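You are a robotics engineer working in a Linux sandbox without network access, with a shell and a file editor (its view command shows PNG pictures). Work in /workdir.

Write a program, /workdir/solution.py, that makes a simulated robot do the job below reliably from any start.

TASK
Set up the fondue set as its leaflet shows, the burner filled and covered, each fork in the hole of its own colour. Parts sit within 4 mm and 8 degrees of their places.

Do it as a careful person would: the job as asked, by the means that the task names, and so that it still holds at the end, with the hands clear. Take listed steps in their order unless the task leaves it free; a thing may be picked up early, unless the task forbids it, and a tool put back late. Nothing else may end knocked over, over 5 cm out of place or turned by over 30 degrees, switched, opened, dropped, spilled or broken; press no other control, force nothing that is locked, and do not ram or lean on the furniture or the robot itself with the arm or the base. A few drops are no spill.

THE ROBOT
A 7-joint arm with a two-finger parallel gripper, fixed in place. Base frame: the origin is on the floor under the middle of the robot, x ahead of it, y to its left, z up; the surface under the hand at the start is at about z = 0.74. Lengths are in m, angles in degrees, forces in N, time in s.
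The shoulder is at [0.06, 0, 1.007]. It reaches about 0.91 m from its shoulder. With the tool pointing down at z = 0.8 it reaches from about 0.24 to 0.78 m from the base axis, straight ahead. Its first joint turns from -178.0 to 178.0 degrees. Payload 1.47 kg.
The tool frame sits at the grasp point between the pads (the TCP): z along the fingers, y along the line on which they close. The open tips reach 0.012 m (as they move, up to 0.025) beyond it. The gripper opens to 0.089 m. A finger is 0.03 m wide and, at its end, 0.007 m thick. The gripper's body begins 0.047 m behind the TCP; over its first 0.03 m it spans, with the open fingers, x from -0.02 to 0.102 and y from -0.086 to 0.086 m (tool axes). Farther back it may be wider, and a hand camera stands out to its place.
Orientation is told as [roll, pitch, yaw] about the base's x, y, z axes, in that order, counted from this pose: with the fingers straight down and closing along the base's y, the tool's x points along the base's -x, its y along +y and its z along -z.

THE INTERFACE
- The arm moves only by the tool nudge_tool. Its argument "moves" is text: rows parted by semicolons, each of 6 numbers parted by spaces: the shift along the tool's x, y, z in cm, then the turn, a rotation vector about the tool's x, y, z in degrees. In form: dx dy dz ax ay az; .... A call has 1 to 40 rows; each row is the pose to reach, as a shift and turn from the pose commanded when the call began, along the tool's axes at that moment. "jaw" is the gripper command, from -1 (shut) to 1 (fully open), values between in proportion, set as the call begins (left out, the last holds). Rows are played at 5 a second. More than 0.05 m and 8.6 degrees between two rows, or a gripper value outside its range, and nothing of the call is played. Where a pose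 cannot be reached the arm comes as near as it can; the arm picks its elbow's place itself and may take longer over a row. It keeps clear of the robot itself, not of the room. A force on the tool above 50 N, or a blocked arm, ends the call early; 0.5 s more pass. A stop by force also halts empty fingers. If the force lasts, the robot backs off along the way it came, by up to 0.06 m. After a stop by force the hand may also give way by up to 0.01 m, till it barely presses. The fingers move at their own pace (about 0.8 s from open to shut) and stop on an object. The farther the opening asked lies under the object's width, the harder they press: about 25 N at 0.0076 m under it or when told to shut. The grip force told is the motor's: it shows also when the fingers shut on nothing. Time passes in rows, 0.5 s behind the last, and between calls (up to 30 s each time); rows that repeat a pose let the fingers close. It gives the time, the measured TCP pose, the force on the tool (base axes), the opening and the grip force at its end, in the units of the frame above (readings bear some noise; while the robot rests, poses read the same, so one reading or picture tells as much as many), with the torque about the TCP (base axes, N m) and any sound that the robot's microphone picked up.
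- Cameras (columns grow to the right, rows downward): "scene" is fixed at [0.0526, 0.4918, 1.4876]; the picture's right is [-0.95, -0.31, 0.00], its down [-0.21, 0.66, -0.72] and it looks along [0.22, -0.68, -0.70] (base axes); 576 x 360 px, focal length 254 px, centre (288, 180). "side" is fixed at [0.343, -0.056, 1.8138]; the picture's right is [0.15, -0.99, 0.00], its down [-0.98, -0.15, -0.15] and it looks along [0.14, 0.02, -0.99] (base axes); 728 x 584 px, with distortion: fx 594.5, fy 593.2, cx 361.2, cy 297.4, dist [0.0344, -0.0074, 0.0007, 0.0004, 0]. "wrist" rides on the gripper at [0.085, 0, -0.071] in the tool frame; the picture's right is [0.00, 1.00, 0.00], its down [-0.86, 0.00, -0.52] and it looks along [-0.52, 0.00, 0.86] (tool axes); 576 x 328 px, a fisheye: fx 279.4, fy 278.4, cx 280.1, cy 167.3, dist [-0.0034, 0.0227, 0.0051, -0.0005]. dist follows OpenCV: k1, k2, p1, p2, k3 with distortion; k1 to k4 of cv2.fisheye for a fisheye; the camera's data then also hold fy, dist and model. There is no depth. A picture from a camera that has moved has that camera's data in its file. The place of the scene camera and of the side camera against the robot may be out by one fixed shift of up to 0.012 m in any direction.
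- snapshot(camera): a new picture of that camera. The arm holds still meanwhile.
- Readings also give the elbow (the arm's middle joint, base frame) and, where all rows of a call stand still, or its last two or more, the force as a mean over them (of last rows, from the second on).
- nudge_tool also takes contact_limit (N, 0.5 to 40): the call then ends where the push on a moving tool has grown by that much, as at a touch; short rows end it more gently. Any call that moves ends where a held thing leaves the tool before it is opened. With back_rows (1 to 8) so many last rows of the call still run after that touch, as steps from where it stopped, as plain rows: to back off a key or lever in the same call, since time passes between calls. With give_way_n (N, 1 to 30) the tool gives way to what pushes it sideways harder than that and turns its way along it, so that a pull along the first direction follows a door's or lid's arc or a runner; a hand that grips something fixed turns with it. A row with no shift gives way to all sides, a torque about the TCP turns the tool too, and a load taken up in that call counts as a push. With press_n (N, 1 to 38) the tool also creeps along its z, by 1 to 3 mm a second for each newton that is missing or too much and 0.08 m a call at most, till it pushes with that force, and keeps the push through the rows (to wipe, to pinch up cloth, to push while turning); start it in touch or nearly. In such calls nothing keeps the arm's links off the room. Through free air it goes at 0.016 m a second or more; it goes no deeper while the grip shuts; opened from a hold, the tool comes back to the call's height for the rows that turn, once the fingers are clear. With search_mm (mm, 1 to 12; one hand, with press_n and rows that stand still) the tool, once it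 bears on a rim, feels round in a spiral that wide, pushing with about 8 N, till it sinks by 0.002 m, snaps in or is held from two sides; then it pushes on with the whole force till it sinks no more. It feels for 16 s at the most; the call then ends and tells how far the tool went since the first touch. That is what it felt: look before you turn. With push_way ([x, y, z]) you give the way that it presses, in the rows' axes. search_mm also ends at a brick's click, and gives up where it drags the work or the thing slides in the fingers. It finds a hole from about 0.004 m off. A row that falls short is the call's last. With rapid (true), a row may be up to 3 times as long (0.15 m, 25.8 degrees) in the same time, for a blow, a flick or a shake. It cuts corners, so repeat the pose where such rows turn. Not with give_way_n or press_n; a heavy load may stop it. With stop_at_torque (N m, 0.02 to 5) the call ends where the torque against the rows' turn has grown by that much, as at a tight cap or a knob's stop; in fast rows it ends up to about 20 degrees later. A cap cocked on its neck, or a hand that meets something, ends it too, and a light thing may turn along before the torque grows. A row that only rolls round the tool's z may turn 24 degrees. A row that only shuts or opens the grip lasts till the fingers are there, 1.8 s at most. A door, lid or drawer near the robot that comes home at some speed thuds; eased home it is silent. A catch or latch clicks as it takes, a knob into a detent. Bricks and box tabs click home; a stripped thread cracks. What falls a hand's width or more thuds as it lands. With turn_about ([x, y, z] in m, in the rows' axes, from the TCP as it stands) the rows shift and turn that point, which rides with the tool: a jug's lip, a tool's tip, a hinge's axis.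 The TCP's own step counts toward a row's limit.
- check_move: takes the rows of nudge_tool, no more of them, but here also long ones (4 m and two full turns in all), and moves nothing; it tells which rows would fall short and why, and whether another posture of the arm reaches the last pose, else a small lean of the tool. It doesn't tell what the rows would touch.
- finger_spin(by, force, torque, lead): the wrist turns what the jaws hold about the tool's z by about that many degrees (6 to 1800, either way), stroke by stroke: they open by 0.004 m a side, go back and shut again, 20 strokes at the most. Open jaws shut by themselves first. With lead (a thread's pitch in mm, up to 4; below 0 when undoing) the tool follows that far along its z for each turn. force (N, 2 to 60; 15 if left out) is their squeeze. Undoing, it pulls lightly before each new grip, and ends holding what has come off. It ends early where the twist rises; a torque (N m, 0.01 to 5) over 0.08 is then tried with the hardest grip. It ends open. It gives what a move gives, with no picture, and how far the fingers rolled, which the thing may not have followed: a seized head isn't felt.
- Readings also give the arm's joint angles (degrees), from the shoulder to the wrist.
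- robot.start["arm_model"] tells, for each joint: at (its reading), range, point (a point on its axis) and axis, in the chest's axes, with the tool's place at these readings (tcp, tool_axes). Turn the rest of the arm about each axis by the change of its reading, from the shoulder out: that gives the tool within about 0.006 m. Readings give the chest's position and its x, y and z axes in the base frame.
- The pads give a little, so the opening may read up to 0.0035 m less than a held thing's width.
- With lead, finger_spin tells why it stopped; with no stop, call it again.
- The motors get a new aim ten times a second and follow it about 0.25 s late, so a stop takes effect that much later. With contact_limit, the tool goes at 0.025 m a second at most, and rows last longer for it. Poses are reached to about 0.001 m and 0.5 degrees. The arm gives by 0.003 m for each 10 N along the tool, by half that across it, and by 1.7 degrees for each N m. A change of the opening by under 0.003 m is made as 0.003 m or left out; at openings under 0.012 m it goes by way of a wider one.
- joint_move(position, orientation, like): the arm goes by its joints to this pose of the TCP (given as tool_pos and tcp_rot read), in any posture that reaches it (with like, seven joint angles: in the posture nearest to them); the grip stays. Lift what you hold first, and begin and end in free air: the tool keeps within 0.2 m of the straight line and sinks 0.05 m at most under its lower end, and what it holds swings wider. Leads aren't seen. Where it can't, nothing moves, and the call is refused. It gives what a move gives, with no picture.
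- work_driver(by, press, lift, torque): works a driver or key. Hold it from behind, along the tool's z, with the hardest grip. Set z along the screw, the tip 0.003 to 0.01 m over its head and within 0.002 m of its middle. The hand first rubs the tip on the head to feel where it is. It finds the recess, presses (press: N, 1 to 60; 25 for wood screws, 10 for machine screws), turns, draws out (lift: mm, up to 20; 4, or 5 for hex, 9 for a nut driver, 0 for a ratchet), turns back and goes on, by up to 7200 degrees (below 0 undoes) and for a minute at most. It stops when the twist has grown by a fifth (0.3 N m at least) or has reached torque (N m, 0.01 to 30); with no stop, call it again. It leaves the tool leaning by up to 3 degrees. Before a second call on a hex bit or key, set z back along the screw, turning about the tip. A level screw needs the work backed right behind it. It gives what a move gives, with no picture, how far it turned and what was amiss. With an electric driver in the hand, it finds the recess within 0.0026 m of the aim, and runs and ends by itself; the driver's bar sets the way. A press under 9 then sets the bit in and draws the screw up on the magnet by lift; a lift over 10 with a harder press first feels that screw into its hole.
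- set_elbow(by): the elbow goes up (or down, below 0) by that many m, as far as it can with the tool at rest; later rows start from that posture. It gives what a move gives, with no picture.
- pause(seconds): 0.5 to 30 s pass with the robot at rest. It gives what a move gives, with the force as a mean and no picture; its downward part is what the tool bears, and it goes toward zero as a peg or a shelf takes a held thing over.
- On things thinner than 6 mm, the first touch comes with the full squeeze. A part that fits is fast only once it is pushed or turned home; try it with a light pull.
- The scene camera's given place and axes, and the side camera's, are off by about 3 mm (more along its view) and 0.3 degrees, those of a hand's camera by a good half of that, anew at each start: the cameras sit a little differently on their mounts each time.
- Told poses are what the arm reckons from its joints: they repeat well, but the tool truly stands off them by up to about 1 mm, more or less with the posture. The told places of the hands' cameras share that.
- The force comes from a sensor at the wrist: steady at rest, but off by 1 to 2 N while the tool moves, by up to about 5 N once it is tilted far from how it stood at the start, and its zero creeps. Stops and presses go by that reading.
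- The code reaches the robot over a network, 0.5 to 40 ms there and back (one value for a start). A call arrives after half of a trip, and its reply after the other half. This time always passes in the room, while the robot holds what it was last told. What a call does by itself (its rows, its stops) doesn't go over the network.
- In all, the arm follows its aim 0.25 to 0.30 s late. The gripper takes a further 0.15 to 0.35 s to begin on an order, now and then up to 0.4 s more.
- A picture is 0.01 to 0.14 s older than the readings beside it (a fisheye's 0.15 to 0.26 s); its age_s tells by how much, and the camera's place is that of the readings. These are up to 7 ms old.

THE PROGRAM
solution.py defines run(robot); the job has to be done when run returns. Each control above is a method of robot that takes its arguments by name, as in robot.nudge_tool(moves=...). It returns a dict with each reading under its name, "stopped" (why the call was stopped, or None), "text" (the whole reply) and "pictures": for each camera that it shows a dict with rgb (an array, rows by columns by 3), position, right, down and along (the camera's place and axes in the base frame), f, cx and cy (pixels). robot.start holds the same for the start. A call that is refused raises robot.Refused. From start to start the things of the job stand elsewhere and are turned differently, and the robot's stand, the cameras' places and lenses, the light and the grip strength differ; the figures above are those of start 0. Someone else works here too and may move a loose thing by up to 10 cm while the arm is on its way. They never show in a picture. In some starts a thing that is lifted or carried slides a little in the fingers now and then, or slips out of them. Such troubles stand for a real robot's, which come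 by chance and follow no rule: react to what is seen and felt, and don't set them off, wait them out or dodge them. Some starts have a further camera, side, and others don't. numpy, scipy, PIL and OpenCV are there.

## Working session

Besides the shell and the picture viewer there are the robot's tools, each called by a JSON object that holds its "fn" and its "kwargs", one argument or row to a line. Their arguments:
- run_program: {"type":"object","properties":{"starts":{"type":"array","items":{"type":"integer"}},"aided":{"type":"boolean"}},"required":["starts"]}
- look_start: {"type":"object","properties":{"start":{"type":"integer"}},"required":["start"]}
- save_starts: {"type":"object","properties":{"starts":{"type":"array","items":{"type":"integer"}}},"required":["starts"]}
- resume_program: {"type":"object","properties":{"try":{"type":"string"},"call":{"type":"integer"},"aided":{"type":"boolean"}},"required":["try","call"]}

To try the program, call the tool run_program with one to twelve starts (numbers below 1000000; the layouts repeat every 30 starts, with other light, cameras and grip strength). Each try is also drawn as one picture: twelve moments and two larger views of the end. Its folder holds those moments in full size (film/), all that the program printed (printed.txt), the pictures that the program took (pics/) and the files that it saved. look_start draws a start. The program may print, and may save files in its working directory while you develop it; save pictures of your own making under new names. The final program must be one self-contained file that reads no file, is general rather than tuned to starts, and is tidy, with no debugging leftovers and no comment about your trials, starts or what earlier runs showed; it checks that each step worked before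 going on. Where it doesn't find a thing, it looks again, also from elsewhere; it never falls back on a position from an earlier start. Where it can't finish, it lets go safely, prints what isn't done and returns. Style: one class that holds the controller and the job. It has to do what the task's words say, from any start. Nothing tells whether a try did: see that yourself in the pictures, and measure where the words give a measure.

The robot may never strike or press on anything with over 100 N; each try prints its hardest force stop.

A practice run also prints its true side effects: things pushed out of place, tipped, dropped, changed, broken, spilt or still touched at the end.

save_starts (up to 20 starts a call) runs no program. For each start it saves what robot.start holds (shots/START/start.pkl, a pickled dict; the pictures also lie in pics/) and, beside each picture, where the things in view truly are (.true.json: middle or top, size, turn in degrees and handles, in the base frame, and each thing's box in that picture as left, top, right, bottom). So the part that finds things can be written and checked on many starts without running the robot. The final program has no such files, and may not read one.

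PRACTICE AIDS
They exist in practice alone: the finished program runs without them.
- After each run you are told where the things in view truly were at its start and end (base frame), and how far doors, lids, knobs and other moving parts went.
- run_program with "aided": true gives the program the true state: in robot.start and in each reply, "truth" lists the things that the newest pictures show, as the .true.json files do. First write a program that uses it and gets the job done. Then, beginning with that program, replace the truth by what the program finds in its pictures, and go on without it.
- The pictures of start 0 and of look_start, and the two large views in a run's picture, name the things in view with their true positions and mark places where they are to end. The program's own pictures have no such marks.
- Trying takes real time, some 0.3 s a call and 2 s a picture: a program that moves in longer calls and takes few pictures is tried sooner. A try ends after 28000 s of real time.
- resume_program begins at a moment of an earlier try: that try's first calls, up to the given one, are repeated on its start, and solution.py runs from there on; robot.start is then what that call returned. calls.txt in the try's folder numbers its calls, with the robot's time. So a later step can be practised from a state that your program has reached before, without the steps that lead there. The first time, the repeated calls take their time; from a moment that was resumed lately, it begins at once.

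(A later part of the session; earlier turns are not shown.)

```bash
cd /workdir; cat src/c_vision.py src/d_plan.py
```

```text
# ---------------------------------------------------------------- the hand

def finger_tip(width):
    """How far the finger tips stand beyond the TCP: the fingers swing on parallel links."""
    return np.sqrt(0.055 ** 2 - (width / 2 - 0.009) ** 2) - 0.0303


def finger_boxes(width):
    """Fingers and knuckles as boxes (low corner, high corner) in the tool frame."""
    side = np.array([[(-15, 0, -38), (15, 7, 0)], [(-9, 0, -38), (9, 14, -21)],
                     [(-16, 3, -69), (16, 21, -38)], [(-11, 3, -85), (11, 36, -50)]]) / 1000
    side = side + [0, width / 2, finger_tip(width)]
    return np.sort(np.vstack([side, side * [1, -1, 1]]), axis=1)


# ---------------------------------------------------------------- pictures

# How far a thing may be from where it is thought to be: shifts in m, then turns in radians.
LEVEL = (0.004, 0.004, 0, 0, 0, 0.1)
FREE = (0.004, 0.004, 0.004, 0.2, 0.2, 0.1)
STEADY = (0.0006, 0.0006, 0, 0, 0, 0.006)
GRIPPED = (0.0007, 0.0005, 0.0007, 0.006, 0.006, 0.01)
SLID = (0.005, 0.0005, 0.005, 0.02, 0.15, 0.02)


def make_view(picture, tool, width, mount):
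    """A wrist picture, made ready for fitting. Mount corrects the camera's told pose."""
    axes = Rotation.from_matrix(np.transpose([picture[k] for k in ("right", "down", "along")])).as_matrix()
    told = frame(picture["position"], axes)
    view = Record(told=told, camera=told @ mount, tool=tool, width=width, dist=[float(k) for k in picture["dist"]],
                  focal=np.float32([picture["f"], picture["fy"]]), centre=np.float32([picture["cx"], picture["cy"]]))
    smooth = cv2.GaussianBlur(np.float32(picture["rgb"]), (0, 0), 0.6)
    view.gx, view.gy = (cv2.Sobel(smooth, cv2.CV_32F, dx, 1 - dx) / 8 for dx in (1, 0))
    xx, yy, xy = ((a * b).sum(-1) for a, b in ((view.gx, view.gx), (view.gy, view.gy), (view.gx, view.gy)))
    faint = 2 * np.percentile(xx + yy, 40) + (0.3 + 0.02 * cv2.GaussianBlur(smooth.mean(-1), (0, 0), 2)) ** 2
    view.edges = np.float32(np.dstack([xx - yy, 2 * xy]) / (xx + yy + faint)[..., None])
    view.frame = np.pad(np.ones(np.subtract(xx.shape, 6), np.float32), 3)
    free = view.frame.copy()
    for box in finger_boxes(width) + [[-0.001], [0.001]]:
        pixels = project(view, carry(tool, grid(*np.linspace(*box, 4).T)))
        cv2.fillConvexPoly(free, cv2.convexHull(np.int32(pixels)), 0)
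    view.soft_edges = np.dstack([cv2.GaussianBlur(view.edges, (0, 0), 1.2), free])
    view.tints = np.dstack([tint_map(smooth), free + free * np.clip((np.median(smooth, -1) - 235) / 15, 0, 1)])
    return view


def riding(view):
    """A view told in the tool's frame, for a thing that the tool holds."""
    return Record(**{**vars(view), "camera": np.linalg.inv(view.tool) @ view.camera, "tool": np.eye(4)})


def tint_map(rgb):
    """Each pixel's tint (see TINTS), balanced on the wood of the board."""
    log = np.log(rgb + 6)
    tints = np.dstack([log[..., 0] - log[..., 1], log[..., 2] - log[..., 1], log.max(-1)])
    wood = (abs(tints[..., 0] - 0.27) < 0.16) & (abs(tints[..., 1] + 0.45) < 0.2) & (tints[..., 2] > 4.5)
    level = np.median(tints[wood], 0) if wood.mean() > 0.03 else [0.24, -0.38, 5.15]
    return np.float32(tints - level + [0.21, -0.34, 0])


def project(view, points):
    """Fisheye pixels of base-frame points."""
    q = inside(view.camera.astype(points.dtype), points)
    r = np.sqrt(q[..., 0] ** 2 + q[..., 1] ** 2) + 1e-9
    a = np.minimum(np.arctan2(r, q[..., 2]), 1.6)
    s, (k1, k2, k3, k4) = a * a, view.dist
    scale = a * (1 + s * (k1 + s * (k2 + s * (k3 + s * k4)))) / r
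    return q[..., :2] * scale[..., None] * view.focal + view.centre


def sample(image, pixels, method=cv2.INTER_LINEAR):
    """Values of an image at any array of pixels; zero outside it."""
    flat = pixels.reshape(-1, 2).astype(np.float32)
    padded = np.pad(flat, ((0, 512 - len(flat) % 512), (0, 0))).reshape(-1, 512, 2)
    values = cv2.remap(image, padded, None, method)
    return values.reshape(-1, *image.shape[2:])[:len(flat)].reshape(pixels.shape[:-1] + image.shape[2:])


def behind_boxes(boxes, points, eye):
    """Which points are hidden from the eye by one of these boxes."""
    way = (eye - points + 1e-9)[:, None]
    a, b = (boxes[:, 0] - points[:, None]) / way, (boxes[:, 1] - points[:, None]) / way
    return (np.maximum(np.minimum(a, b).max(-1), 0) < np.minimum(np.maximum(a, b).min(-1), 1)).any(1)


def behind_shape(shape, pose, points, eye):
    """Which points are hidden from the eye by a thing."""
    points, eye = inside(pose, points), inside(pose, eye)
    x, y, inner, outer, low, high = (shape.tubes + [0, 0, 2e-4, -2e-4, 2e-4, -2e-4]).T
    way = eye - points + 1e-9
    a, b = (low - points[:, 2:]) / way[:, 2:], (high - points[:, 2:]) / way[:, 2:]
    first, last = np.maximum(np.minimum(a, b), 0), np.minimum(np.maximum(a, b), 1)
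    px, py, wx, wy = points[:, :1] - x, points[:, 1:2] - y, way[:, :1], way[:, 1:2]
    nearest = np.minimum(np.maximum(-(px * wx + py * wy) / (wx * wx + wy * wy), first), last)
    r0, r1, least = (np.hypot(px + t * wx, py + t * wy) for t in (first, last, nearest))
    hidden = (first < last) & (least < outer) & (np.maximum(r0, r1) > inner)
    return hidden.any(1) | behind_boxes(shape.boxes + [[3e-4], [-3e-4]], points, eye)


def in_sight(view, points, others):
    """Which points lie in the picture, hidden by neither the fingers nor other things."""
    eye = view.camera[:3, 3]
    seen = sample(view.frame, project(view, points)) > 0.99
    fingers = finger_boxes(view.width) + [[-0.0008], [0.0008]]
    seen &= ~behind_boxes(fingers, inside(view.tool, points), inside(view.tool, eye))
    for other in others:
        if other.shape.height > 0:
            seen &= ~behind_shape(other.shape, other.pose, points, eye)
    return seen


def outline(view, shape, pose, others):
    """A thing's visible edge points (place and direction, in its own frame), and their share of its outline."""
    eye = inside(pose, view.camera[:3, 3])
    edges = [shape.edges]
    for x, y, radius, low, high in shape.walls:
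        far, z = np.hypot(eye[0] - x, eye[1] - y), np.arange(low + 0.001, high - 0.0005, 0.002)
        if far > 0.15 * abs(eye[2] - high) + radius:
            for side in (-1, 1):
                angle = np.degrees(np.arctan2(eye[1] - y, eye[0] - x) + side * np.arccos(radius / far))
                edges.append(np.hstack([polar(radius, angle, z) + [x, y, 0], np.tile(UP, (len(z), 1))]))
    edges = np.vstack(edges)
    edges = edges[~behind_shape(shape, np.eye(4), edges[:, :3], eye)]
    seen = in_sight(view, carry(pose, edges[:, :3]), others)
    return edges[seen], seen.sum() / max(len(seen), 1)


def edge_pixels(view, poses, edges):
    """Pixels of edge points and the edges' unit normals in the picture."""
    pixels = project(view, carry(poses, edges[:, :3]))
    along = project(view, carry(poses, edges[:, :3] + edges[:, 3:] * 1e-4)) - pixels
    return pixels, along[..., ::-1] * np.float32([1, -1]) / (length(along)[..., None] + 1e-9)


def edge_support(values, normals):
    """Up to 1 where the picture has an edge that runs as predicted, down to -1 where one crosses."""
    x, y = normals[..., 0], normals[..., 1]
    return values[..., 0] * (x * x - y * y) + 2 * values[..., 1] * x * y


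def edge_offsets(view, pixels, normals, reach):
    """How far along each normal the nearest clear edge lies (pixels), and how clear it is."""
    steps = np.arange(-reach, reach + 0.1, 0.5)
    spots = pixels[:, None] + normals[:, None] * steps[:, None]
    slope = length(sample(view.gx, spots, cv2.INTER_CUBIC) * normals[:, None, :1]
                   + sample(view.gy, spots, cv2.INTER_CUBIC) * normals[:, None, 1:])
    before, middle, after = slope[:, :-2], slope[:, 1:-1], slope[:, 2:]
    peaks = np.sqrt(middle) * ((middle >= before) & (middle > after)) * np.exp(-(steps[1:-1] / reach) ** 2)
    best = np.arange(len(pixels)), peaks.argmax(1)
    bend = np.minimum(before[best] - 2 * middle[best] + after[best], -1e-6)
    offsets = steps[1:-1][best[1]] + 0.25 * np.clip((before[best] - after[best]) / bend, -1, 1)
    clear = edge_support(sample(view.edges, pixels + normals * offsets[:, None]), normals)
    return offsets, np.clip(clear, 0, 1) * (peaks[best] > 0)


def paint_match(view, shape, poses, seen=None):
    """How well the colours agree (0 to 1) on and beside a thing, and the share of its spots in sight."""
    values = sample(view.tints, project(view, carry(poses, shape.spots.astype(poses.dtype))))
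    excess = np.maximum(shape.tints[..., 0] - values[..., :3], values[..., :3] - shape.tints[..., 1])
    match = np.exp(-np.maximum(excess, 0) ** 2 @ np.float32([0.05, 0.06, 0.2]) ** -2)
    match = np.maximum(match, (values[..., 3] - 1) * shape.shiny)
    seen = np.minimum(values[..., 3], 1) if seen is None else seen
    on, beside = ((((match * seen) @ spots) + 0.25) / (seen @ spots + 0.5) for spots in (shape.own, 1 - shape.own))
    return on, 1 - 0.3 * beside, seen @ shape.own / shape.own.sum()


def nearness(view, points):
    """How much a view counts for things at these places."""
    return np.minimum(0.3 / length(points - view.camera[:3, 3]), 1.5) ** 3


def rate(shape, poses, views, others, outlines=None):
    """A quick score for each of many poses: from the paint alone, or also from each view's outline."""
    poses = np.float32(poses)
    tops, total, weight = middle(shape, poses, 1.7), np.zeros(len(poses)), np.zeros(len(poses))
    for i, view in enumerate(views):
        live = np.flatnonzero((weight < 1) | (total > (0.08 if outlines else 0.2) * weight))
        if shape.radius < 0.1 and len(poses) > 2000:
            live = live[sample(view.frame, project(view, tops[live])) > 0.5]
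            for rack in (other for other in others if other.shape is RACK):
                live = live[~behind_shape(RACK, rack.pose, tops[live], view.camera[:3, 3])]
        for some in np.array_split(live, len(live) // 4000 + 1):
            score, contrast, share = paint_match(view, shape, poses[some])
            if outlines:
                pixels, normals = edge_pixels(view, poses[some], np.float32(outlines[i]))
                values = sample(view.soft_edges, pixels)
                support = (edge_support(values, normals) * values[..., 2]).sum(1) / (values[..., 2].sum(1) + 3)
                score = score * contrast * (0.15 + support)
            share = share ** 2 * nearness(view, tops[some])
            total[some] += score * share
            weight[some] += share
    return total / (weight + 0.15)


def quality(shape, pose, views, others, tinted=True):
    """How well the views' edges, and colours if tinted, bear out a pose (0 to 1); and how many good views there are."""
    total = weight = 0
    for view in views:
        edges, share = outline(view, shape, pose, others)
        if share > 0.15:
            offsets, clear = edge_offsets(view, *edge_pixels(view, pose, edges), 2.5)
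            paint = paint_match(view, shape, pose, in_sight(view, carry(pose, shape.spots), others))[0] if tinted else 1
            share *= nearness(view, middle(shape, pose))
            total += share * paint * np.mean(clear * np.exp(-(offsets / 1.5) ** 2))
            weight += share
    return total / (weight + 0.1), weight


def footing(shape, pose, others):
    """How believably a thing rests on the others (0 to 1): it neither sinks into them nor floats."""
    points = carry(pose, shape.skin)
    gap = min([max(distance(other, points).min(), 0 if shape.slender and other.shape.holed else -1)
               for other in others], default=0)
    return np.exp(-(max(gap - 0.005, -0.002 - gap, 0) / 0.004) ** 2)


def adjust(shape, views, others, model, spread, reaches=(5, 4, 3, 2.5, 2, 2)):
    """The values, expected within their spread, for which model(values, view) puts a thing's outline on the edges."""
    x = np.zeros(len(spread))
    probes = np.vstack([x, 1e-3 * np.eye(len(x))])
    for reach in reaches:
        stiffness, pull = np.eye(len(x)), -x
        for view in views:
            poses = model((x + probes) * spread, view)
            edges, share = outline(view, shape, poses[0], others)
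            if share > 0.1:
                pixels, normals = edge_pixels(view, poses[0], edges)
                offsets, clear = edge_offsets(view, pixels, normals, reach)
                slopes = ((project(view, carry(poses[1:], edges[:, :3])) - pixels) * normals).sum(-1) * 1e3
                weighted = slopes * clear ** 2 / (1 + (offsets / (0.3 * reach)) ** 2) * 100 / (len(edges) + 100)
                stiffness, pull = stiffness + weighted @ slopes.T, pull + weighted @ offsets
        x = x + np.linalg.solve(stiffness, pull)
    return x * spread


def moved(shape, pose, steps, axes):
    """A thing's pose after steps (shift, turn about its middle) along some axes; round things keep their spin."""
    shift, swing, axis = steps[..., :3] @ axes.T, steps[..., 3:] @ axes.T, pose[..., :3, 2]
    if not shape.period:
        swing = swing - axis * (swing * axis).sum(-1, keepdims=True)
    return stepped(pose, np.concatenate([shift, swing], -1), middle(shape, pose))


def fit(shape, pose, views, others, spread, axes=np.eye(3)):
    """A thing's pose refined on the views' edges, free to step by about the spread."""
    step = adjust(shape, views, others, lambda steps, _: moved(shape, pose, steps, axes), np.array(spread))
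    return moved(shape, pose, step, axes)


def freedom(pose):
    """The spread for a thing at rest: one that stands or lies level will not lean."""
    return LEVEL if abs(wrap(lean(pose), 90)) < 2 else FREE


def wander(shape, pose, views, others, spread, axes=np.eye(3)):
    """The best rated pose within three times the spread of a first guess, by a narrowing random search."""
    random, steps, bounds = np.random.default_rng(0), np.zeros((1, 6)), 3 * np.array(spread)
    outlines = [edges[::len(edges) // 60 + 1] for edges in (outline(v, shape, pose, others)[0] for v in views)]
    stride = np.minimum(spread, np.repeat([1, 0.007 / shape.radius], 3))
    for size in (1.5, 1.1, 0.8, 0.55, 0.35, 0.2):
        tries = steps[np.arange(1000) % len(steps)] + random.normal(size=(1000, 6)) * size * stride
        steps = np.vstack([steps, np.clip(tries, -bounds, bounds)])
        steps = steps[np.argsort(-rate(shape, moved(shape, pose, steps, axes), views, others, outlines))[:25]]
    return moved(shape, pose, steps[0], axes)


def settle(shape, pose, views, others, likely, possible, axes=np.eye(3)):
    """The best fit near a guess, and its quality: within the likely spread, unless the wider one fits clearly better."""
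    near = fit(shape, pose, views, others, likely, axes)
    far = fit(shape, wander(shape, pose, views, others, possible, axes), views, others, possible, axes)
    near_mark, far_mark = (quality(shape, p, views, others)[0] * footing(shape, p, others) for p in (near, far))
    apart = length(carry(near, shape.skin) - carry(far, shape.skin)).max()
    return (far, far_mark) if far_mark > near_mark * (1.08 if apart > 0.002 else 1.3) else (near, near_mark)


def in_grip(shape, pose, views):
    """A held thing's pose in the tool's frame, refined; and whether it has slid from the pose given."""
    near = fit(shape, pose, views, [], GRIPPED)
    far = fit(shape, wander(shape, pose, views, [], SLID), views, [], SLID)
    near_mark, far_mark = (quality(shape, p, views, [], tinted=False)[0] for p in (near, far))
    return (far, True) if far_mark > 1.15 * near_mark else (near, False)


def search(shape, poses, views, others, count):
    """The likeliest places of a thing among many guesses, as (pose, quality), best first."""
    scores = rate(shape, poses, views, others)
    poses = poses[scores >= 0.6 * scores.max(initial=0)]
    scores, found = rate(shape, poses, views, others, [shape.rims] * len(views)), []
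    while len(found) < count and scores.max(initial=0) > 0.08:
        guess = frame(poses[scores.argmax(), :3, 3], turn(turn_vector(poses[scores.argmax(), :3, :3])))
        scores[length(middle(shape, poses) - middle(shape, guess)) < min(shape.radius, 0.025)] = 0
        best = sorted(views, key=lambda v: -outline(v, shape, guess, others)[1] * nearness(v, guess[:3, 3]))[:5]
        found.append(settle(shape, wander(shape, guess, best, others, LEVEL), best, others, freedom(guess), FREE))
    return sorted(found, key=lambda item: -item[1])


# ---------------------------------------------------------------- reach and clearance

BODY = np.array([[(-22, -55, -100), (22, 55, -50)], [(-40, -40, -200), (40, 40, -75)],
                 [(30, -20, -125), (70, 20, -85)], [(66, -22, -110), (106, 22, -50)]]) / 1000
EYE = np.array([0.085, 0, -0.071])
AMPLE = 0.03


def hand_points(width):
    """Points on the faces of the hand, in the tool frame; the parts behind the fingers get a wider berth."""
    points = []
    for i, box in enumerate([*finger_boxes(width), *BODY]):
        berth, spacing = (0.006, 0.022) if i >= 8 else (0.002, 0.013) if i % 4 > 1 else (0, 0.0065)
        low, high = box[0] - berth, box[1] + berth
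        lattice = grid(*(np.linspace(a, b, int(np.ceil((b - a) / spacing - 0.2)) + 1) for a, b in zip(low, high)))
        points.append(lattice[(np.isclose(lattice, low) | np.isclose(lattice, high)).any(1)])
    return np.vstack(points)


def clearance(poses, points, things, ample=AMPLE):
    """For each pose, the least distance from the points that ride on it to the things, up to ample."""
    flat, gaps = np.float32(poses).reshape(-1, 4, 4), []
    bounds = [carry(thing.pose, thing.shape.skin) for thing in things]
    for some in np.array_split(flat, len(flat) // 400 + 1):
        world = carry(some, np.float32(points))
        low, high = world.min(1, initial=9), world.max(1, initial=-9)
        gap = np.full(world.shape[:2], ample, np.float32)
        for thing, corners in zip(things, bounds):
            a, b = corners.min(0) - ample, corners.max(0) + ample
            rows = np.flatnonzero(((high > a) & (low < b)).all(1))
            i, j = np.nonzero(((world[rows] > a) & (world[rows] < b)).all(-1))
            gap[rows[i], j] = np.minimum(gap[rows[i], j], distance(thing, world[rows[i], j]))
        gaps.append(gap.min(1))
    return np.concatenate(gaps).reshape(poses.shape[:-2])


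def bearing(poses):
    """The direction from the shoulder to these poses, in degrees."""
    return np.degrees(np.arctan2(poses[..., 1, 3], poses[..., 0, 3] - 0.06))


def arm_pose(arm, joints):
    """For rows of joint angles (radians): the tool's pose, and a point on each joint's axis and its direction."""
    link, pivots, axes = frame(np.zeros((len(joints), 3))), [], []
    for pivot, axis, angle in zip(arm.pivots, arm.axes, (joints - arm.rest).T):
        pivots.append(link[:, :3, :3] @ pivot + link[:, :3, 3])
        axes.append(link[:, :3, :3] @ axis)
        link = link @ frame(pivot, turn(np.outer(angle, axis))) @ frame(-pivot)
    return link @ arm.tool, np.stack(pivots, 1), np.stack(axes, 1)


def posture(arm, poses, things=(), easy=True):
    """Joint angles (degrees) for tool poses with the elbow up, and whether each is in (easy) reach and clear of things."""
    goals = poses.reshape(-1, 4, 4)
    joints = np.tile([0, 0.5, 0, 1.7, 0, 1.2, 0], (len(goals), 1))
    joints[:, 0] = np.radians(bearing(goals))
    joints[:, 6] = np.radians(wrap(bearing(goals) - heading(goals[:, :3, :3] @ DOWN) + 180))
    live = np.arange(len(goals))
    for _ in range(20):
        tools, pivots, axes = arm_pose(arm, joints[live])
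        miss = np.hstack([goals[live, :3, 3] - tools[:, :3, 3],
                          0.3 * turn_vector(goals[live, :3, :3] @ tools[:, :3, :3].transpose(0, 2, 1))])
        slopes = np.concatenate([np.cross(axes, tools[:, None, :3, 3] - pivots), 0.3 * axes], -1)
        slopes[:, 2] = 0
        step = (slopes @ np.linalg.solve(slopes.transpose(0, 2, 1) @ slopes + 1e-4 * np.eye(6), miss[..., None]))[..., 0]
        joints[live] += step * np.minimum(1, 0.4 / (abs(step).max(1, keepdims=True) + 1e-9))
        live = live[length(miss) > 0.001]
        if not len(live):
            break
    _, pivots, axes = arm_pose(arm, joints)
    joints = wrap(np.degrees(joints))
    stretch, twist, roll = (0.641, 105, 160) if easy else (0.646, 125, 173)
    fine = (length(pivots[:, 4] - pivots[:, 0]) < stretch) & (joints[:, 3] < 165) & (abs(joints[:, 4]) < twist)
    fine &= (joints[:, 5] > 12) & (joints[:, 5] < 160) & (abs(joints[:, 6]) < roll)
    fine[live] = False
    links = np.stack([pivots[:, 4] - back * axes[:, 4] for back in (0, 0.06, 0.12, 0.18, 0.24)]
                     + [pivots[:, 6], pivots[:, 6] - 0.09 * axes[:, 6]], 1)
    for thing in things:
        fine &= distance(thing, links).min(1) > 0.07
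    return joints.reshape(poses.shape[:-2] + (7,)), fine.reshape(poses.shape[:-2])


def between(start, goal, step=0.025, twist=0.0, ease=1.0, split=1):
    """Poses from start to goal, turning about the vertical by about twist degrees; one row may take split of them."""
    change = goal[:3, :3] @ start[:3, :3].T
    twist += wrap(heading(change) - twist)
    swing, shift = turn_vector(spin(-twist) @ change), goal[:3, 3] - start[:3, 3]
    turning = (abs(twist) + np.degrees(length(swing))) * max(ease, 1 / ease)
    t = np.linspace(0, 1, split * int(max(length(shift) / step, turning / 7.5) + 1) + 1)
    s = t ** ease if ease >= 1 else 1 - (1 - t) ** (1 / ease)
    return frame(start[:3, 3] + np.outer(t, shift), spin(s * twist) @ turn(np.outer(s, swing)) @ start[:3, :3])


def cheapest_levels(costs, climb):
    """For costs by step and level: a level for each step, changing by climb at most, that costs least in all."""
    totals = costs.copy()
    for step in range(1, len(costs)):
        totals[step] += minimum_filter1d(totals[step - 1], 2 * climb + 1)
    levels = [totals[-1].argmin()]
    for row in totals[-2::-1]:
        low = max(levels[0] - climb, 0)
        levels.insert(0, low + row[low:levels[0] + climb + 1].argmin())
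    return levels


def hidden(point, tools, things):
    """Whether things stand between a point and the camera, for each of these tool poses."""
    eyes = tools[:, :3, :3] @ EYE + tools[:, :3, 3]
    return sum(behind_shape(thing.shape, thing.pose, eyes, point) for thing in things) > np.zeros(len(tools))


# ---------------------------------------------------------------- the leaflet's steps

def top_grips(width, top, tips, rim):
    """Grips from above (tool poses in a part's frame) and their costs."""
    rows = grid(np.arange(0, 360, 15), [0, 10, -10, 20, -20, 30, -30, 42, -42, 55, -55], tips, sorted({rim, -rim}))
    azimuth, pitch, tip, radius = rows.T
    overlap = np.minimum(top - tip, 24)
    rotation = spin(azimuth - 90) @ DOWN @ spin(pitch, [0, 1, 0])
    pad = polar(radius, azimuth, tip + overlap / 2) + polar(0.005 * pitch * abs(pitch) * bool(rim), azimuth + 90)
    ahead = overlap / 2000 * np.cos(np.radians(pitch)) - finger_tip(width / 1000)
    return (frame(pad / 1000 + rotation[:, :, 2] * ahead[:, None], rotation),
            0.07 * abs(pitch) + 0.003 * pitch ** 2 + 8 * abs(tip - tips[0]) / (top - tips[0]))


def side_grips(width, heights):
    """Grips for a rod that lies with its x axis up: the fingers reach just short of what it lies on."""
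    azimuth, pitch, height = grid([90, 270], [55, -55, 70, -70, 90, -90], heights).T
    rotation = spin(azimuth - 90) @ DOWN @ spin(pitch, [0, 1, 0])
    sine, cosine = abs(np.sin(np.radians(pitch))), np.cos(np.radians(pitch))
    ahead = (width / 2 - 2.2 - 15 * cosine) / sine / 1000 - finger_tip(width / 1000)
    return (frame(np.outer(height, UP) / 1000 + rotation[:, :, 2] * ahead[:, None], rotation),
            20 + 0.1 * abs(abs(pitch) - 75) + 0.1 * abs(height - heights[0]))


def make_part(name, shape, on, seat, depth, slack, width, top, tips, rim=0, sides=(0,), openings=(20, 10), period=15):
    """A part to be set up, with sizes in mm.

    It goes on the part named on: its foot at the seat's x and y from that part and the seat's z above the
    board. It sinks in by depth and may be let go slack short of that; period is the turn that leaves it as
    good. It is gripped at its width, on its axis or at the radius rim, from its top down to one of tips
    (a rod also at one of the heights sides), with the fingers open by one of openings more.
    """
    grips, costs = top_grips(width, top, tips, rim)
    if shape.slender:
        grips, costs = map(np.concatenate, zip((grips, costs), side_grips(width, sides)))
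    return Record(name=name, shape=shape, on=on, seat=np.array(seat) / 1000, depth=depth / 1000, slack=slack / 1000,
                  width=width / 1000, openings=(width + np.array(openings)) / 1000, period=period, grips=grips,
                  grip_costs=costs, chosen=0, pose=None, origin=None, since=0, sure=False, placed=False)


def make_parts():
    """The parts in the order of the leaflet; of the forks, those that stand farthest from the rack go first."""
    parts = [make_part("burner cup", CUP, "plate", (0, 0, 9), 4.5, 2.2, 49.5, 24, (7, 10, 14)),
             make_part("fuel gel", GEL, "burner cup", (0, 0, 13), 21, 7, 41, 30, (17.5, 20, 22)),
             make_part("collar", COLLAR, "burner cup", (0, 0, 25.7), 18, 3, 57.3, 25, (4, 8, 13)),
             make_part("snuffer", SNUFFER, "collar", (0, 0, 45.3), 6, 2.5, 15.5, 24, (10.5, 13, 16))]
    parts += [make_part(f"leg {i + 1}", LEG, "plate", socket + [0, 0, 10], 11, 4, 16.8, 89, (62, 50),
                        sides=(58, 45, 72))
              for i, socket in enumerate(SOCKETS[[0, 2, 1]])]
    parts += [make_part("pot ring", RING, "plate", (0, 0, 99), 12, 4.5, 16, 11.6, (1.8, 3.5), rim=54, period=120),
              make_part("pot", POT, "pot ring", (0, 0, 104), 8, 3.5, 4.4, 67, (42, 48, 52), rim=55.2, openings=(20, 28, 12),
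                        period=180),
              make_part("fork ring", FORK_RING, "pot", (0, 0, 164), 8, 3.5, 37, 27, (11.5, 14, 17), openings=(6.5,),
                        period=360)]
    for i in (3, 4, 2, 5, 1, 0):
        parts.append(make_part(COLOURS[i] + " fork", fork_shape(COLOURS[i]), "fork ring", HOLES[i] + [0, 0, 117],
                               68, 8, 14.3, 131, (104, 92), sides=(100, 88, 114), openings=(14, 9), period=180))
    return parts
```

```bash
cd /workdir; cat src/e_job.py
```

```text
# ---------------------------------------------------------------- the job

TABLE_Z = 0.74
FOUND = 0.4

# Where to look for an overview: x and y from the plate, distance, the hand's yaw and its outward tilt.
SURVEY = [(0, 0, 0.30, 180, 20), (0, 0, 0.28, 90, 0), (0.11, 0.29, 0.34, 130, 20), (0.09, 0.27, 0.34, 220, 20),
          (0, 0, 0.28, 270, 0), (0.13, -0.11, 0.34, 250, 15), (0, 0, 0.28, 180, -10),
          (-0.03, -0.23, 0.30, 180, 10), (0.13, -0.26, 0.34, 100, 15)]

# Where to try a part in turn, in mm along and across the pads; at no offset it is measured first.
FEELING = [(0, 0), (0, 0), (2.5, 0), (-2.5, 0), (0, 2), (0, -2), (5, 0), (-5, 0), (0, 0),
           (2.5, 2), (-2.5, -2), (2.5, -2), (-2.5, 2), (7.5, 0), (-7.5, 0)]


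class FondueJob:
    """The controller and the job. A step that goes wrong raises RuntimeError, and its part is tried again."""

    def __init__(self, robot):
        start, model = robot.start, robot.start["arm_model"]
        chest = frame(start["chest position"], np.transpose(start["chest axes"]))
        axes = np.array(model["axis"]) @ chest[:3, :3].T
        self.robot = robot
        self.arm = Record(rest=np.radians(model["at"]), pivots=carry(chest, np.array(model["point"])),
                          axes=axes / length(axes)[:, None],
                          tool=chest @ frame(model["tcp"], np.transpose(model["tool_axes"])))
        self.parts = {part.name: part for part in make_parts()}
        self.plate = Record(shape=PLATE, pose=None)
        self.ground, self.furniture, self.views = [self.plate], [], []
        self.mount = np.eye(4)
        self.held = self.in_hand = None
        self.read(start)
        self.aim, self.trust = self.tool, 0

    # ------------------------------------------------------------ moving

    def read(self, reply):
        rotation = Rotation.from_euler("xyz", reply["tcp_rot"], degrees=True).as_matrix() @ DOWN
        self.tool, self.width, self.joints = frame(reply["tool_pos"], rotation), reply["width"], reply["joint angles"]
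        if self.held:
            self.held.pose = self.tool @ self.in_hand
        return reply

    def play(self, poses, **options):
        """Moves the tool through poses in one call; tells why that stopped early, if it did."""
        steps = np.linalg.inv(self.aim) @ np.array(poses)
        rows = np.hstack([100 * steps[:, :3, 3], np.degrees(turn_vector(steps[:, :3, :3]))])
        moves = "; ".join(" ".join(f"{value:.4f}" for value in row) for row in rows)
        stopped = self.read(self.robot.nudge_tool(moves=moves, **options))["stopped"]
        miss = np.r_[self.tool[:3, 3] - poses[-1][:3, 3], turn_vector(self.tool[:3, :3] @ poses[-1][:3, :3].T)]
        self.trust = 0 if stopped or length(miss[:3]) > 0.003 or length(miss[3:]) > 0.03 else min(self.trust + 1, 5)
        self.aim = stepped(poses[-1], miss / max(self.trust, 1), poses[-1][:3, 3])
        if self.held and (self.width < 0.6 * self.held.width or "left" in (stopped or "")):
            self.held = None
            raise RuntimeError("it slipped out of the fingers")
        return stopped

    def follow(self, poses):
        """Moves through free air along poses, the first of which is where the tool is."""
        for some in np.array_split(poses[1:], (len(poses) + 19) // 21):
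            stopped = self.play(some)
            if stopped:
                raise RuntimeError(f"a move was {stopped}")

    def move(self, goal, step=0.025):
        self.follow(between(self.aim, goal, step=step))

    def feel(self, goal):
        """Moves slowly straight to a goal, but only up to a touch; tells how far from it the tool stopped."""
        far = length(goal[:3, 3] - self.tool[:3, 3])
        self.play(between(self.aim, goal, step=max(0.001, far / 38))[1:], contact_limit=4)
        return length(goal[:3, 3] - self.tool[:3, 3])

    def set_jaw(self, width):
        for _ in range(3):
            self.play([self.aim] * 3, jaw=float(np.clip(width / 0.0445 - 1, -1, 1)))
            if not width or abs(self.width - width) < 0.003:
                break

    def things(self, *but):
        """All that is known to stand on the table."""
        things = [*self.ground, *self.furniture, *self.parts.values()]
        return [thing for thing in things if thing.pose is not None and not any(thing is b for b in but)]

    def route(self, goal):
        """A low, clear way to a goal, straight as seen from above; to and from its ends the tool goes vertically."""
        things, points = self.things(self.held), hand_points(self.width)
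        things.append(Record(shape=BOARD, pose=raised(self.plate.pose, 0.018)))
        if self.held:
            points = np.vstack([points, carry(self.in_hand, self.held.shape.skin)])
        twist = bearing(goal) - bearing(self.tool) - posture(self.arm, goal)[0][6] + self.joints[6]
        heights, best = np.arange(0, 0.3, 0.012), (0.001, None)
        for ease in (1, 2, 0.5):
            poses = raised(between(self.aim, goal, 0.025, twist, ease, split=2)[:, None], heights)
            gaps = clearance(poses, points, things, 0.02) * posture(self.arm, poses, things, easy=False)[1]
            costs = np.where(gaps > 0.002, 4e4 * (0.02 - gaps) ** 2 + 10 * heights, 1e6)
            for climb in (1, 3):
                chosen = range(len(poses)), cheapest_levels(costs, climb)
                if gaps[chosen].min() / climb > best[0]:
                    best = gaps[chosen].min() / climb, poses[chosen][::2 if gaps[chosen].min() / climb > 0.012 else 1]
            if best[0] > 0.012:
                break
        if best[1] is None:
            raise RuntimeError("there is no clear way")
        return best[1]

    def travel(self, goal):
        stretch = self.route(goal)
        if stretch[0, 2, 3] > self.tool[2, 3] + 0.001:
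            self.move(stretch[0], step=0.015)
        self.follow(stretch)
        if stretch[-1, 2, 3] > goal[2, 3] + 0.001:
            self.move(goal, step=0.02)

    # ------------------------------------------------------------ seeing

    def look(self):
        self.play([self.aim] * 2)
        picture = self.robot.snapshot(camera="wrist")["pictures"]["wrist"]
        view = make_view(picture, self.tool, self.width, self.mount)
        if not self.held:
            self.views.append(view)
        return view

    def viewpoint(self, point, far, yaw, tilt):
        """A tool pose that shows a point clear of the fingers, as near as can be to the yaw and outward tilt asked."""
        yaws, tilts, fars = grid(yaw + np.arange(-180, 180, 20), tilt + np.array([0, 10, 20, 30]), [far, far + 0.06]).T
        rotations = spin(tilts, polar(1, bearing(frame(point)) - 90)) @ spin(yaws) @ DOWN
        sights = EYE + np.outer(fars, [-0.36, 0, 0.933])
        tools = frame(point - (rotations @ sights[..., None])[..., 0], rotations)
        costs = abs(yaws - yaw) + 1.5 * (tilts - tilt) + 800 * (fars - far)
        costs += 150 * hidden(point + 0.015 * UP, tools, [t for t in self.things() if distance(t, point, True) > 0.01])
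        fine = posture(self.arm, tools, self.things())[1] & (clearance(tools, hand_points(self.width), self.things()) > 0.02)
        if not fine.any():
            raise RuntimeError("there is no place to look from")
        return tools[fine][costs[fine].argmin()]

    def look_at(self, point, far, yaw, tilt=0):
        self.travel(self.viewpoint(point, far, yaw, tilt))
        return self.look()

    def find_plate(self):
        """Finds the base plate, which stands fast on the board, from high above."""
        for y in (0.05, -0.25, 0.35):
            goal = self.viewpoint(np.array([0.6, y, TABLE_Z]), 0.46, 180, 20)
            turned = Rotation.from_matrix(goal[:3, :3] @ DOWN).as_euler("xyz", degrees=True)
            self.read(self.robot.joint_move(position=goal[:3, 3].tolist(), orientation=turned.tolist(),
                                            like=posture(self.arm, goal)[0].tolist()))
            self.aim = self.tool
            spots = grid(np.arange(0.35, 0.85, 0.008), np.arange(y - 0.4, y + 0.4, 0.008), [TABLE_Z + 0.012])
            guesses = frame(spots[:, None], spin(np.arange(-60, 60, 15))).reshape(-1, 4, 4)
            for pose, mark in search(PLATE, guesses, [self.look()], [], 1):
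                if mark > FOUND:
                    self.plate.pose = frame([*pose[:2, 3], TABLE_Z + 0.012], spin(wrap(heading(pose), 120)))
                    return
        raise LookupError("the base plate was not found")

    def calibrate(self):
        """Finds how the camera really sits on the hand, from the plate as seen from several sides."""
        plate, origin = self.plate.pose, np.zeros(3)

        def as_seen(x, view):
            camera = view.told @ stepped(np.eye(4), x[:, 6:], origin)
            return view.camera @ np.linalg.inv(camera) @ stepped(plate, x[:, :6], plate[:3, 3])

        views = [view for view in self.views if length(view.camera[:3, 3] - plate[:3, 3]) < 0.42]
        spread = np.array([0.004, 0.004, 0.0005, 0, 0, 0.02] + [0.002] * 3 + [0.004] * 3)
        x = adjust(PLATE, views, [], as_seen, spread, (8, 8, 6, 6, 5, 4, 4, 3, 3, 2.5, 2, 2))
        self.mount, self.plate.pose = stepped(np.eye(4), x[6:], origin), stepped(plate, x[:6], plate[:3, 3])
        for view in self.views:
            view.camera = view.told @ self.mount

    def on_board(self, x, y, z=0.0):
        return carry(self.plate.pose, np.array([[x, y, z]]))[0]

    def survey(self):
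        """Looks the whole board over and finds all that stands on it."""
        self.find_plate()
        for x, y, far, yaw, tilt in SURVEY:
            self.look_at(self.on_board(x, y, 0.008), far, yaw, tilt)
        self.calibrate()
        self.ground += [Record(shape=BOARD, pose=self.plate.pose), Record(shape=TABLE, pose=raised(self.plate.pose, -0.012))]
        spots = grid(np.arange(0.17, 0.36, 0.006), np.arange(-0.3, 0.3, 0.006), [-0.007])
        guesses = self.plate.pose @ frame(spots[:, None], spin(np.arange(-10, 11, 2)) @ spin(30, [0, 1, 0]))
        self.furniture = [Record(shape=LEAFLET, pose=pose)
                          for pose, mark in search(LEAFLET, guesses.reshape(-1, 4, 4), self.views, [], 2)[:1]]
        for shape, word in ((RACK, " fork"), (HOLDER, "leg ")):
            group = [part for part in self.parts.values() if word in part.name]
            for part in group:
                self.find(part, bar=0.5)
            for part in group:
                self.locate(part)
            centre = np.mean([part.pose[:3, 3] for part in group], 0)
            self.furniture.append(Record(shape=shape, pose=frame(centre, self.plate.pose[:3, :3])))
        for name in ("pot", "fork ring", "pot ring", "fuel gel", "collar", "snuffer", "burner cup"):
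            self.find(self.parts[name])

    def guesses(self, part, span):
        """Poses in which a part could rest: around its last place or, without a span, anywhere near the board."""
        shape, others, board = part.shape, self.things(part), self.plate.pose[2, 3]
        centre = middle(shape, part.pose) if span else self.on_board(0.03, 0)
        low, high = (np.r_[centre[:2] + side * np.array([span or 0.32, span or 0.5]), board - 0.013] for side in (-1, 1))
        if shape.slender and part.pose is None:
            return frame(grid(*(np.arange(a, b, 0.003) for a, b in zip(low[:2], high[:2])), [board + 0.003]))
        tilts = np.vstack([AXIS] + [polar(angle, np.arange(0, 360, 45)) for angle in (7, 14, 21, 28) if not shape.slender])
        families = turn(np.radians(tilts)) @ spin(np.arange(0, shape.period or 1, 15))[:, None]
        stride = 2 if shape.radius < 0.04 else 3
        if part.origin is None:
            poses = resting(shape, families, self.ground, low, high + 0.04 * UP, stride)
            for other in others:
                poses = poses[distance(other, middle(shape, poses, 0.8), filled=True) > 0.002]
            return poses
        families = list(families)
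        if not shape.period:
            leans = spin(np.array([90, 84, 96, 78, 102, 70, 110, 60, 120, 48, 132]), [0, 1, 0])
            families += list(spin(np.arange(0, 360, 12))[:, None] @ leans)
        poses = resting(shape, families, others, low, high + 0.09 * UP, stride)
        on_top = resting(shape, families, others, self.on_board(-0.09, -0.09, 0.07), self.on_board(0.09, 0.09, 0.2), stride)
        return np.concatenate([poses, on_top[middle(shape, on_top)[:, 2] > board + 0.1]])

    def find(self, part, span=None, bar=FOUND):
        """Searches for a part in the pictures taken since it last moved."""
        views, others = self.views[part.since:][-10:], self.things(part)
        found = search(part.shape, self.guesses(part, span), views, others, 2 if part.shape.period else 5)
        if span:
            found.append(settle(part.shape, part.pose, views, others, STEADY, FREE))
        if part.origin is not None:
            found += [settle(part.shape, pose, views, others, LEVEL, FREE) for pose in (part.origin, self.seat(part)[0])]
        pose, mark = max(found, key=lambda item: item[1], default=(None, 0))
        part.sure = mark > bar
        if part.sure:
            part.pose = pose
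        return part.sure

    def locate(self, part):
        """Makes sure of a part's place, looking again from other sides until it is found."""
        if part.sure:
            return
        if part.pose is not None:
            for yaw, far in ((180, 0.28), (90, 0.28), (270, 0.34)):
                self.look_at(middle(part.shape, part.pose), far, yaw)
                if self.find(part, 0.14):
                    return
        elif self.find(part):
            return
        for x, y, yaw in [(0.13, -0.27, 90), (-0.08, -0.25, 150), (-0.08, -0.05, 230), (0.16, -0.04, 250),
                          (0.16, 0.25, 180), (-0.06, 0.25, 180), (0.05, -0.2, 60)]:
            self.look_at(self.on_board(x, y, 0.01), 0.27, yaw)
            if self.find(part):
                return
        raise LookupError(f"{part.name}: it was not found")

    def best_views(self, part, count):
        return sorted(self.views[part.since:], key=lambda v: -nearness(v, middle(part.shape, part.pose)))[:count]

    def look_around(self, aim):
        """Takes a picture, refines the part aimed at, and finds anew the loose parts that are not where they were."""
        view = self.look()
        for part in sorted(self.parts.values(), key=lambda part: part is not aim):
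            if part.placed or not part.sure:
                continue
            others, spread = self.things(part), freedom(part.pose)
            mark, weight = quality(part.shape, part.pose, [view], others, tinted=False)
            if weight > 0.5 and (mark < 0.35 or part is aim):
                pose = fit(part.shape, part.pose, [view], others, LEVEL)
                if quality(part.shape, pose, [view], others, tinted=False)[0] < 0.35:
                    part.since = len(self.views) - 1
                    self.find(part, 0.12)
                elif part is aim:
                    views = self.best_views(part, 2 if spread is LEVEL else 4)
                    part.pose = settle(part.shape, pose, views, others, spread, spread)[0]

    # ------------------------------------------------------------ planning a grip

    def seat(self, part):
        """The poses in which a part is set up: on its support as that really stands, drawn toward the plate's axis."""
        under, plate = self.parts.get(part.on, self.plate).pose, self.plate.pose
        centre = under[:3, 3] if part.seat[:2].any() else (under[:3, 3] + plate[:3, 3]) / 2
        position = np.r_[centre[:2], plate[2, 3]] + spin(heading(under)) @ part.seat
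        return frame(position, spin(heading(plate) + np.arange(0, 360, part.period)))

    def judge(self, part, tools, opening, rise, own=()):
        """A cost for working at each of these tool poses with the fingers at an opening; infinite where it can't be done."""
        things, costs = self.things(part), np.full(len(tools), np.inf)
        joints, fine = posture(self.arm, tools, things)
        fine &= clearance(tools, hand_points(part.width), self.ground, 0.002) > 0.001
        fine[fine] &= posture(self.arm, raised(tools[fine], rise), easy=False)[1]
        if own:
            fine[fine] &= clearance(tools[fine], hand_points(opening), own, 0.002) > 0.0008
        things = self.things(part, *self.ground)
        gaps = np.minimum(*(clearance(tools[fine], hand_points(w), things, 0.012) for w in (opening, part.width)))
        costs[fine] = np.where(gaps > 0.001, (0.012 - gaps) ** 2 * 1e5, np.inf)
        return costs + 0.04 * lean(tools[:, :3, :3] @ DOWN) + (joints[:, 6] / 130) ** 4 + 0.004 * abs(joints[:, 6]), joints

    def grip_options(self, part, pose):
        """The ways to take a part that has this pose, as rows of cost, grip number, opening and the wrist's roll."""
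        tools = pose @ part.grips
        usable = np.flatnonzero(lean(tools[:, :3, :3] @ DOWN) < 58)
        blind = hidden(middle(part.shape, pose, 1.8), raised(tools[usable], 0.04), self.things(part))
        cramped = ~posture(self.arm, raised(tools[usable], 0.14), easy=False)[1]
        handicaps, options = part.grip_costs[usable] + 4 * blind + 3 * cramped, []
        for extra, opening in enumerate([*part.openings, part.width + 0.006]):
            costs, joints = self.judge(part, tools[usable], opening, max(part.depth + 0.02, 0.06), [part])
            costs += handicaps + 3 * extra + 0.003 * abs(joints[:, 6] - self.joints[6])
            options += [(cost, i, opening, roll) for cost, i, roll in zip(costs, usable, joints[:, 6]) if cost < np.inf]
        return sorted(options)

    def choose_grip(self, part):
        """The best grip (tool pose in the part's frame, opening) that serves both to take a part and to set it up."""
        poses = [part.pose]
        if lean(part.pose) > 45:
            part.period = part.shape.period or 15
            if part.shape is LEG:
                poses.append(part.pose @ frame(UP * LEG.height, DOWN))
        seats, best = raised(self.seat(part), part.slack), (np.inf,)
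        for pose in poses:
            if part.period == 15:
                level = np.degrees(np.arctan2(pose[2, 1], pose[2, 0])) if lean(pose) > 2 else -heading(pose)
                pose = pose @ frame(rotation=spin(level))
            options = self.grip_options(part, pose)
            for first in range(0, len(options), 24):
                costs, indices, openings, rolls = np.transpose(options[first:first + 24])
                if costs[0] + 2 > best[0]:
                    break
                ends = seats @ part.grips[np.int32(indices), None]
                extra, joints = self.judge(part, ends.reshape(-1, 4, 4), part.openings[-1], part.depth + 0.02)
                extra = extra.reshape(len(costs), -1) + 0.005 * abs(joints[:, 6].reshape(len(costs), -1) - rolls[:, None])
                totals = costs + extra.min(1)
                if totals.min() < best[0]:
                    best = totals.min(), pose, int(indices[totals.argmin()]), openings[totals.argmin()]
        if best[0] == np.inf:
            raise RuntimeError("there is no room to grip it")
        _, part.pose, part.chosen, opening = best
        return part.grips[part.chosen], opening

    def choose_seat(self, part):
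        """Of the poses in which the held part is set up, the handiest."""
        seats = self.seat(part)
        costs, joints = self.judge(part, raised(seats, part.slack) @ np.linalg.inv(self.in_hand), part.openings[-1],
                                   part.depth + 0.02)
        if costs.min() == np.inf:
            raise RuntimeError("it sits too badly in the fingers")
        return seats[(costs + 0.02 * abs(joints[:, 6] - self.joints[6])).argmin()]

    # ------------------------------------------------------------ the steps

    def approach(self, part):
        """Brings the open hand just over a part, following it if it is moved; gives the grip and the way in."""
        for _ in range(5):
            self.locate(part)
            grip, opening = self.choose_grip(part)
            planned, tool = middle(part.shape, part.pose), part.pose @ grip
            way = UP - tool[:3, 1] * tool[2, 1]
            way *= ((carry(part.pose, part.shape.skin) - tool[:3, 3]) @ way).max() + 0.037
            if abs(self.width - opening) > 0.002:
                self.set_jaw(opening)
            high = raised(frame(way) @ tool, np.array([0.06, 0.03, 0]))
            self.travel(high[posture(self.arm, high, easy=False)[1].argmax()])
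            for near in (False, True):
                if near:
                    self.move(frame(way) @ part.pose @ grip, step=0.01)
                self.look_around(part)
                room = clearance(part.pose @ grip, hand_points(opening), self.things(part, *self.ground))
                if not part.sure or length(middle(part.shape, part.pose) - planned) > 0.006 or room < 0:
                    break
            else:
                return grip, way
        raise RuntimeError("it does not stay where it was seen")

    def pick(self, part):
        grip, way = self.approach(part)
        tool = part.pose @ grip
        self.move(frame(way) @ tool)
        if self.feel(tool) > 0.0025:
            raise RuntimeError("the fingers met something")
        opening = self.width
        self.set_jaw(0)
        if not -0.003 < self.width - part.width < (0.007 if part.shape is POT else 0.003):
            self.set_jaw(opening)
            raise RuntimeError("the grip missed")
        part.origin, self.held, self.in_hand = part.pose, part, np.linalg.inv(grip)
        self.move(raised(self.aim, 0.016), step=0.006)

    def plain_spot(self, part):
        """A tool pose nearby from which the held part shows against bare wood or table."""
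        points = carry(self.in_hand, part.shape.skin)
        sights = points[::len(points) // 10 + 1] - EYE
        rays = EYE + np.multiply.outer(np.arange(0.1, 0.6, 0.02), sights / length(sights)[:, None]).reshape(-1, 3)
        far, angle = grid([0.06, 0.1, 0.14, 0.18], np.arange(0, 360, 20)).T
        tools, things = frame(polar(far, angle, 0.015)) @ self.aim, self.things(part, *self.ground[1:])
        room = clearance(tools, np.vstack([points, hand_points(self.width)]), things, 0.02)
        scores = clearance(tools, rays, things, 0.02) + 3 * room - 0.03 * far + posture(self.arm, tools, things)[1]
        return tools[scores.argmax()]

    def gauge(self, part, doubt):
        """Measures where the held part's support stands and how the part sits in the fingers, twice if in doubt."""
        view, under = self.look(), self.parts.get(part.on, self.plate)
        pose, slid = in_grip(part.shape, self.in_hand, [riding(view)])
        if quality(under.shape, under.pose, [view], self.things(under))[1] > 0.8:
            under.pose = fit(under.shape, under.pose, [view], self.things(under), STEADY)
        if doubt or slid and part.shape.slender:
            self.travel(self.plain_spot(part))
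            pose = in_grip(part.shape, self.in_hand, [riding(view), riding(self.look())])[0]
        self.in_hand, part.pose = pose, self.tool @ pose

    def place(self, part, target):
        """Carries the held part over the pose that target() tells, and feels it in."""
        hover = part.depth + 0.017
        self.travel(raised(target(), hover) @ np.linalg.inv(self.in_hand))
        for attempt, (along, across) in enumerate(np.array(FEELING) / 1000):
            if not (along or across):
                self.gauge(part, doubt=attempt > 0)
                aim = target() @ np.linalg.inv(self.in_hand)
                if length(raised(aim, hover)[:3, 3] - self.tool[:3, 3]) > 0.025:
                    self.travel(raised(aim, hover))
            goal = frame(along * np.cross(aim[:3, 1], UP) + across * aim[:3, 1]) @ aim
            self.move(raised(goal, hover), step=0.01)
            self.move(raised(goal, part.depth + 0.006), step=0.004)
            if 0.001 < self.feel(raised(goal, -0.007)) < part.slack + 0.007:
                self.move(raised(goal, self.tool[2, 3] - goal[2, 3] + 0.0003))
                return
            self.move(raised(goal, hover), step=0.01)
        raise RuntimeError("it does not go in")

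    def let_go(self):
        """Opens the fingers and draws them up clear of the part."""
        part, self.held = self.held, None
        self.set_jaw(part.openings[-1])
        top = carry(part.pose, part.shape.skin)[:, 2].max()
        self.move(raised(self.aim, top + 0.04 - self.tool[2, 3]), step=0.008)
        part.since, part.sure = len(self.views), False

    def check(self, part):
        """Looks whether a part sits in its seat, from a second side if the first leaves doubt."""
        seats = self.seat(part)
        seat = seats[abs(wrap(heading(seats) - heading(part.pose))).argmin()]
        high = raised(self.aim, np.array([0.05, 0.025]))
        for stop in high[posture(self.arm, high)[1]][:1]:
            self.move(stop)
        views, others = [self.look()], self.things(part)
        for _ in range(2):
            pose = settle(part.shape, seat, views, others, LEVEL, LEVEL)[0]
            mark = quality(part.shape, pose, views, others, tinted=False)[0]
            if mark > 0.35 and length(pose[:3, 3] - seat[:3, 3]) < 0.003 and abs(wrap(heading(pose) - heading(seat))) < 5:
                part.pose, part.placed = pose, True
                return
            if len(views) == 1:
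                views.append(self.look_at(middle(part.shape, seat), 0.22, 180 + 70 * np.sign(self.joints[6])))
        raise RuntimeError("it does not sit in its place")

    def recover(self, part):
        """After a step went wrong: puts back what is held, and draws the hand up."""
        if self.held:
            try:
                self.place(part, lambda: part.origin)
            except RuntimeError as trouble:
                print(f"{part.name}: while putting it back, {trouble}")
                for _ in range(8):
                    if not self.held or self.feel(raised(self.aim, -0.04)) > 0.002:
                        break
        if self.held:
            self.let_go()
        self.set_jaw(max(self.width, part.openings[-1]))
        self.play(between(self.aim, raised(self.aim, 0.05), 0.01)[1:])
        part.since, part.sure = len(self.views), False

    def set_up(self, part):
        for _ in range(6):
            try:
                self.pick(part)
                self.place(part, lambda: self.choose_seat(part))
                self.let_go()
                self.check(part)
                return
            except RuntimeError as trouble:
                print(f"{part.name}: {trouble}")
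                self.recover(part)
                part.grip_costs += 2 * (part.grips[:, :3, 1] @ part.grips[part.chosen, :3, 1] > 0.9)
        raise RuntimeError(f"{part.name}: it could not be set up")

    def run(self):
        try:
            self.survey()
            for part in self.parts.values():
                self.set_up(part)
            print("The fondue set is set up.")
        except (RuntimeError, LookupError, self.robot.Refused) as trouble:
            print(f"Stopped: {trouble}. Not done: {', '.join(p.name for p in self.parts.values() if not p.placed)}.")


def run(robot):
    FondueJob(robot).run()
```

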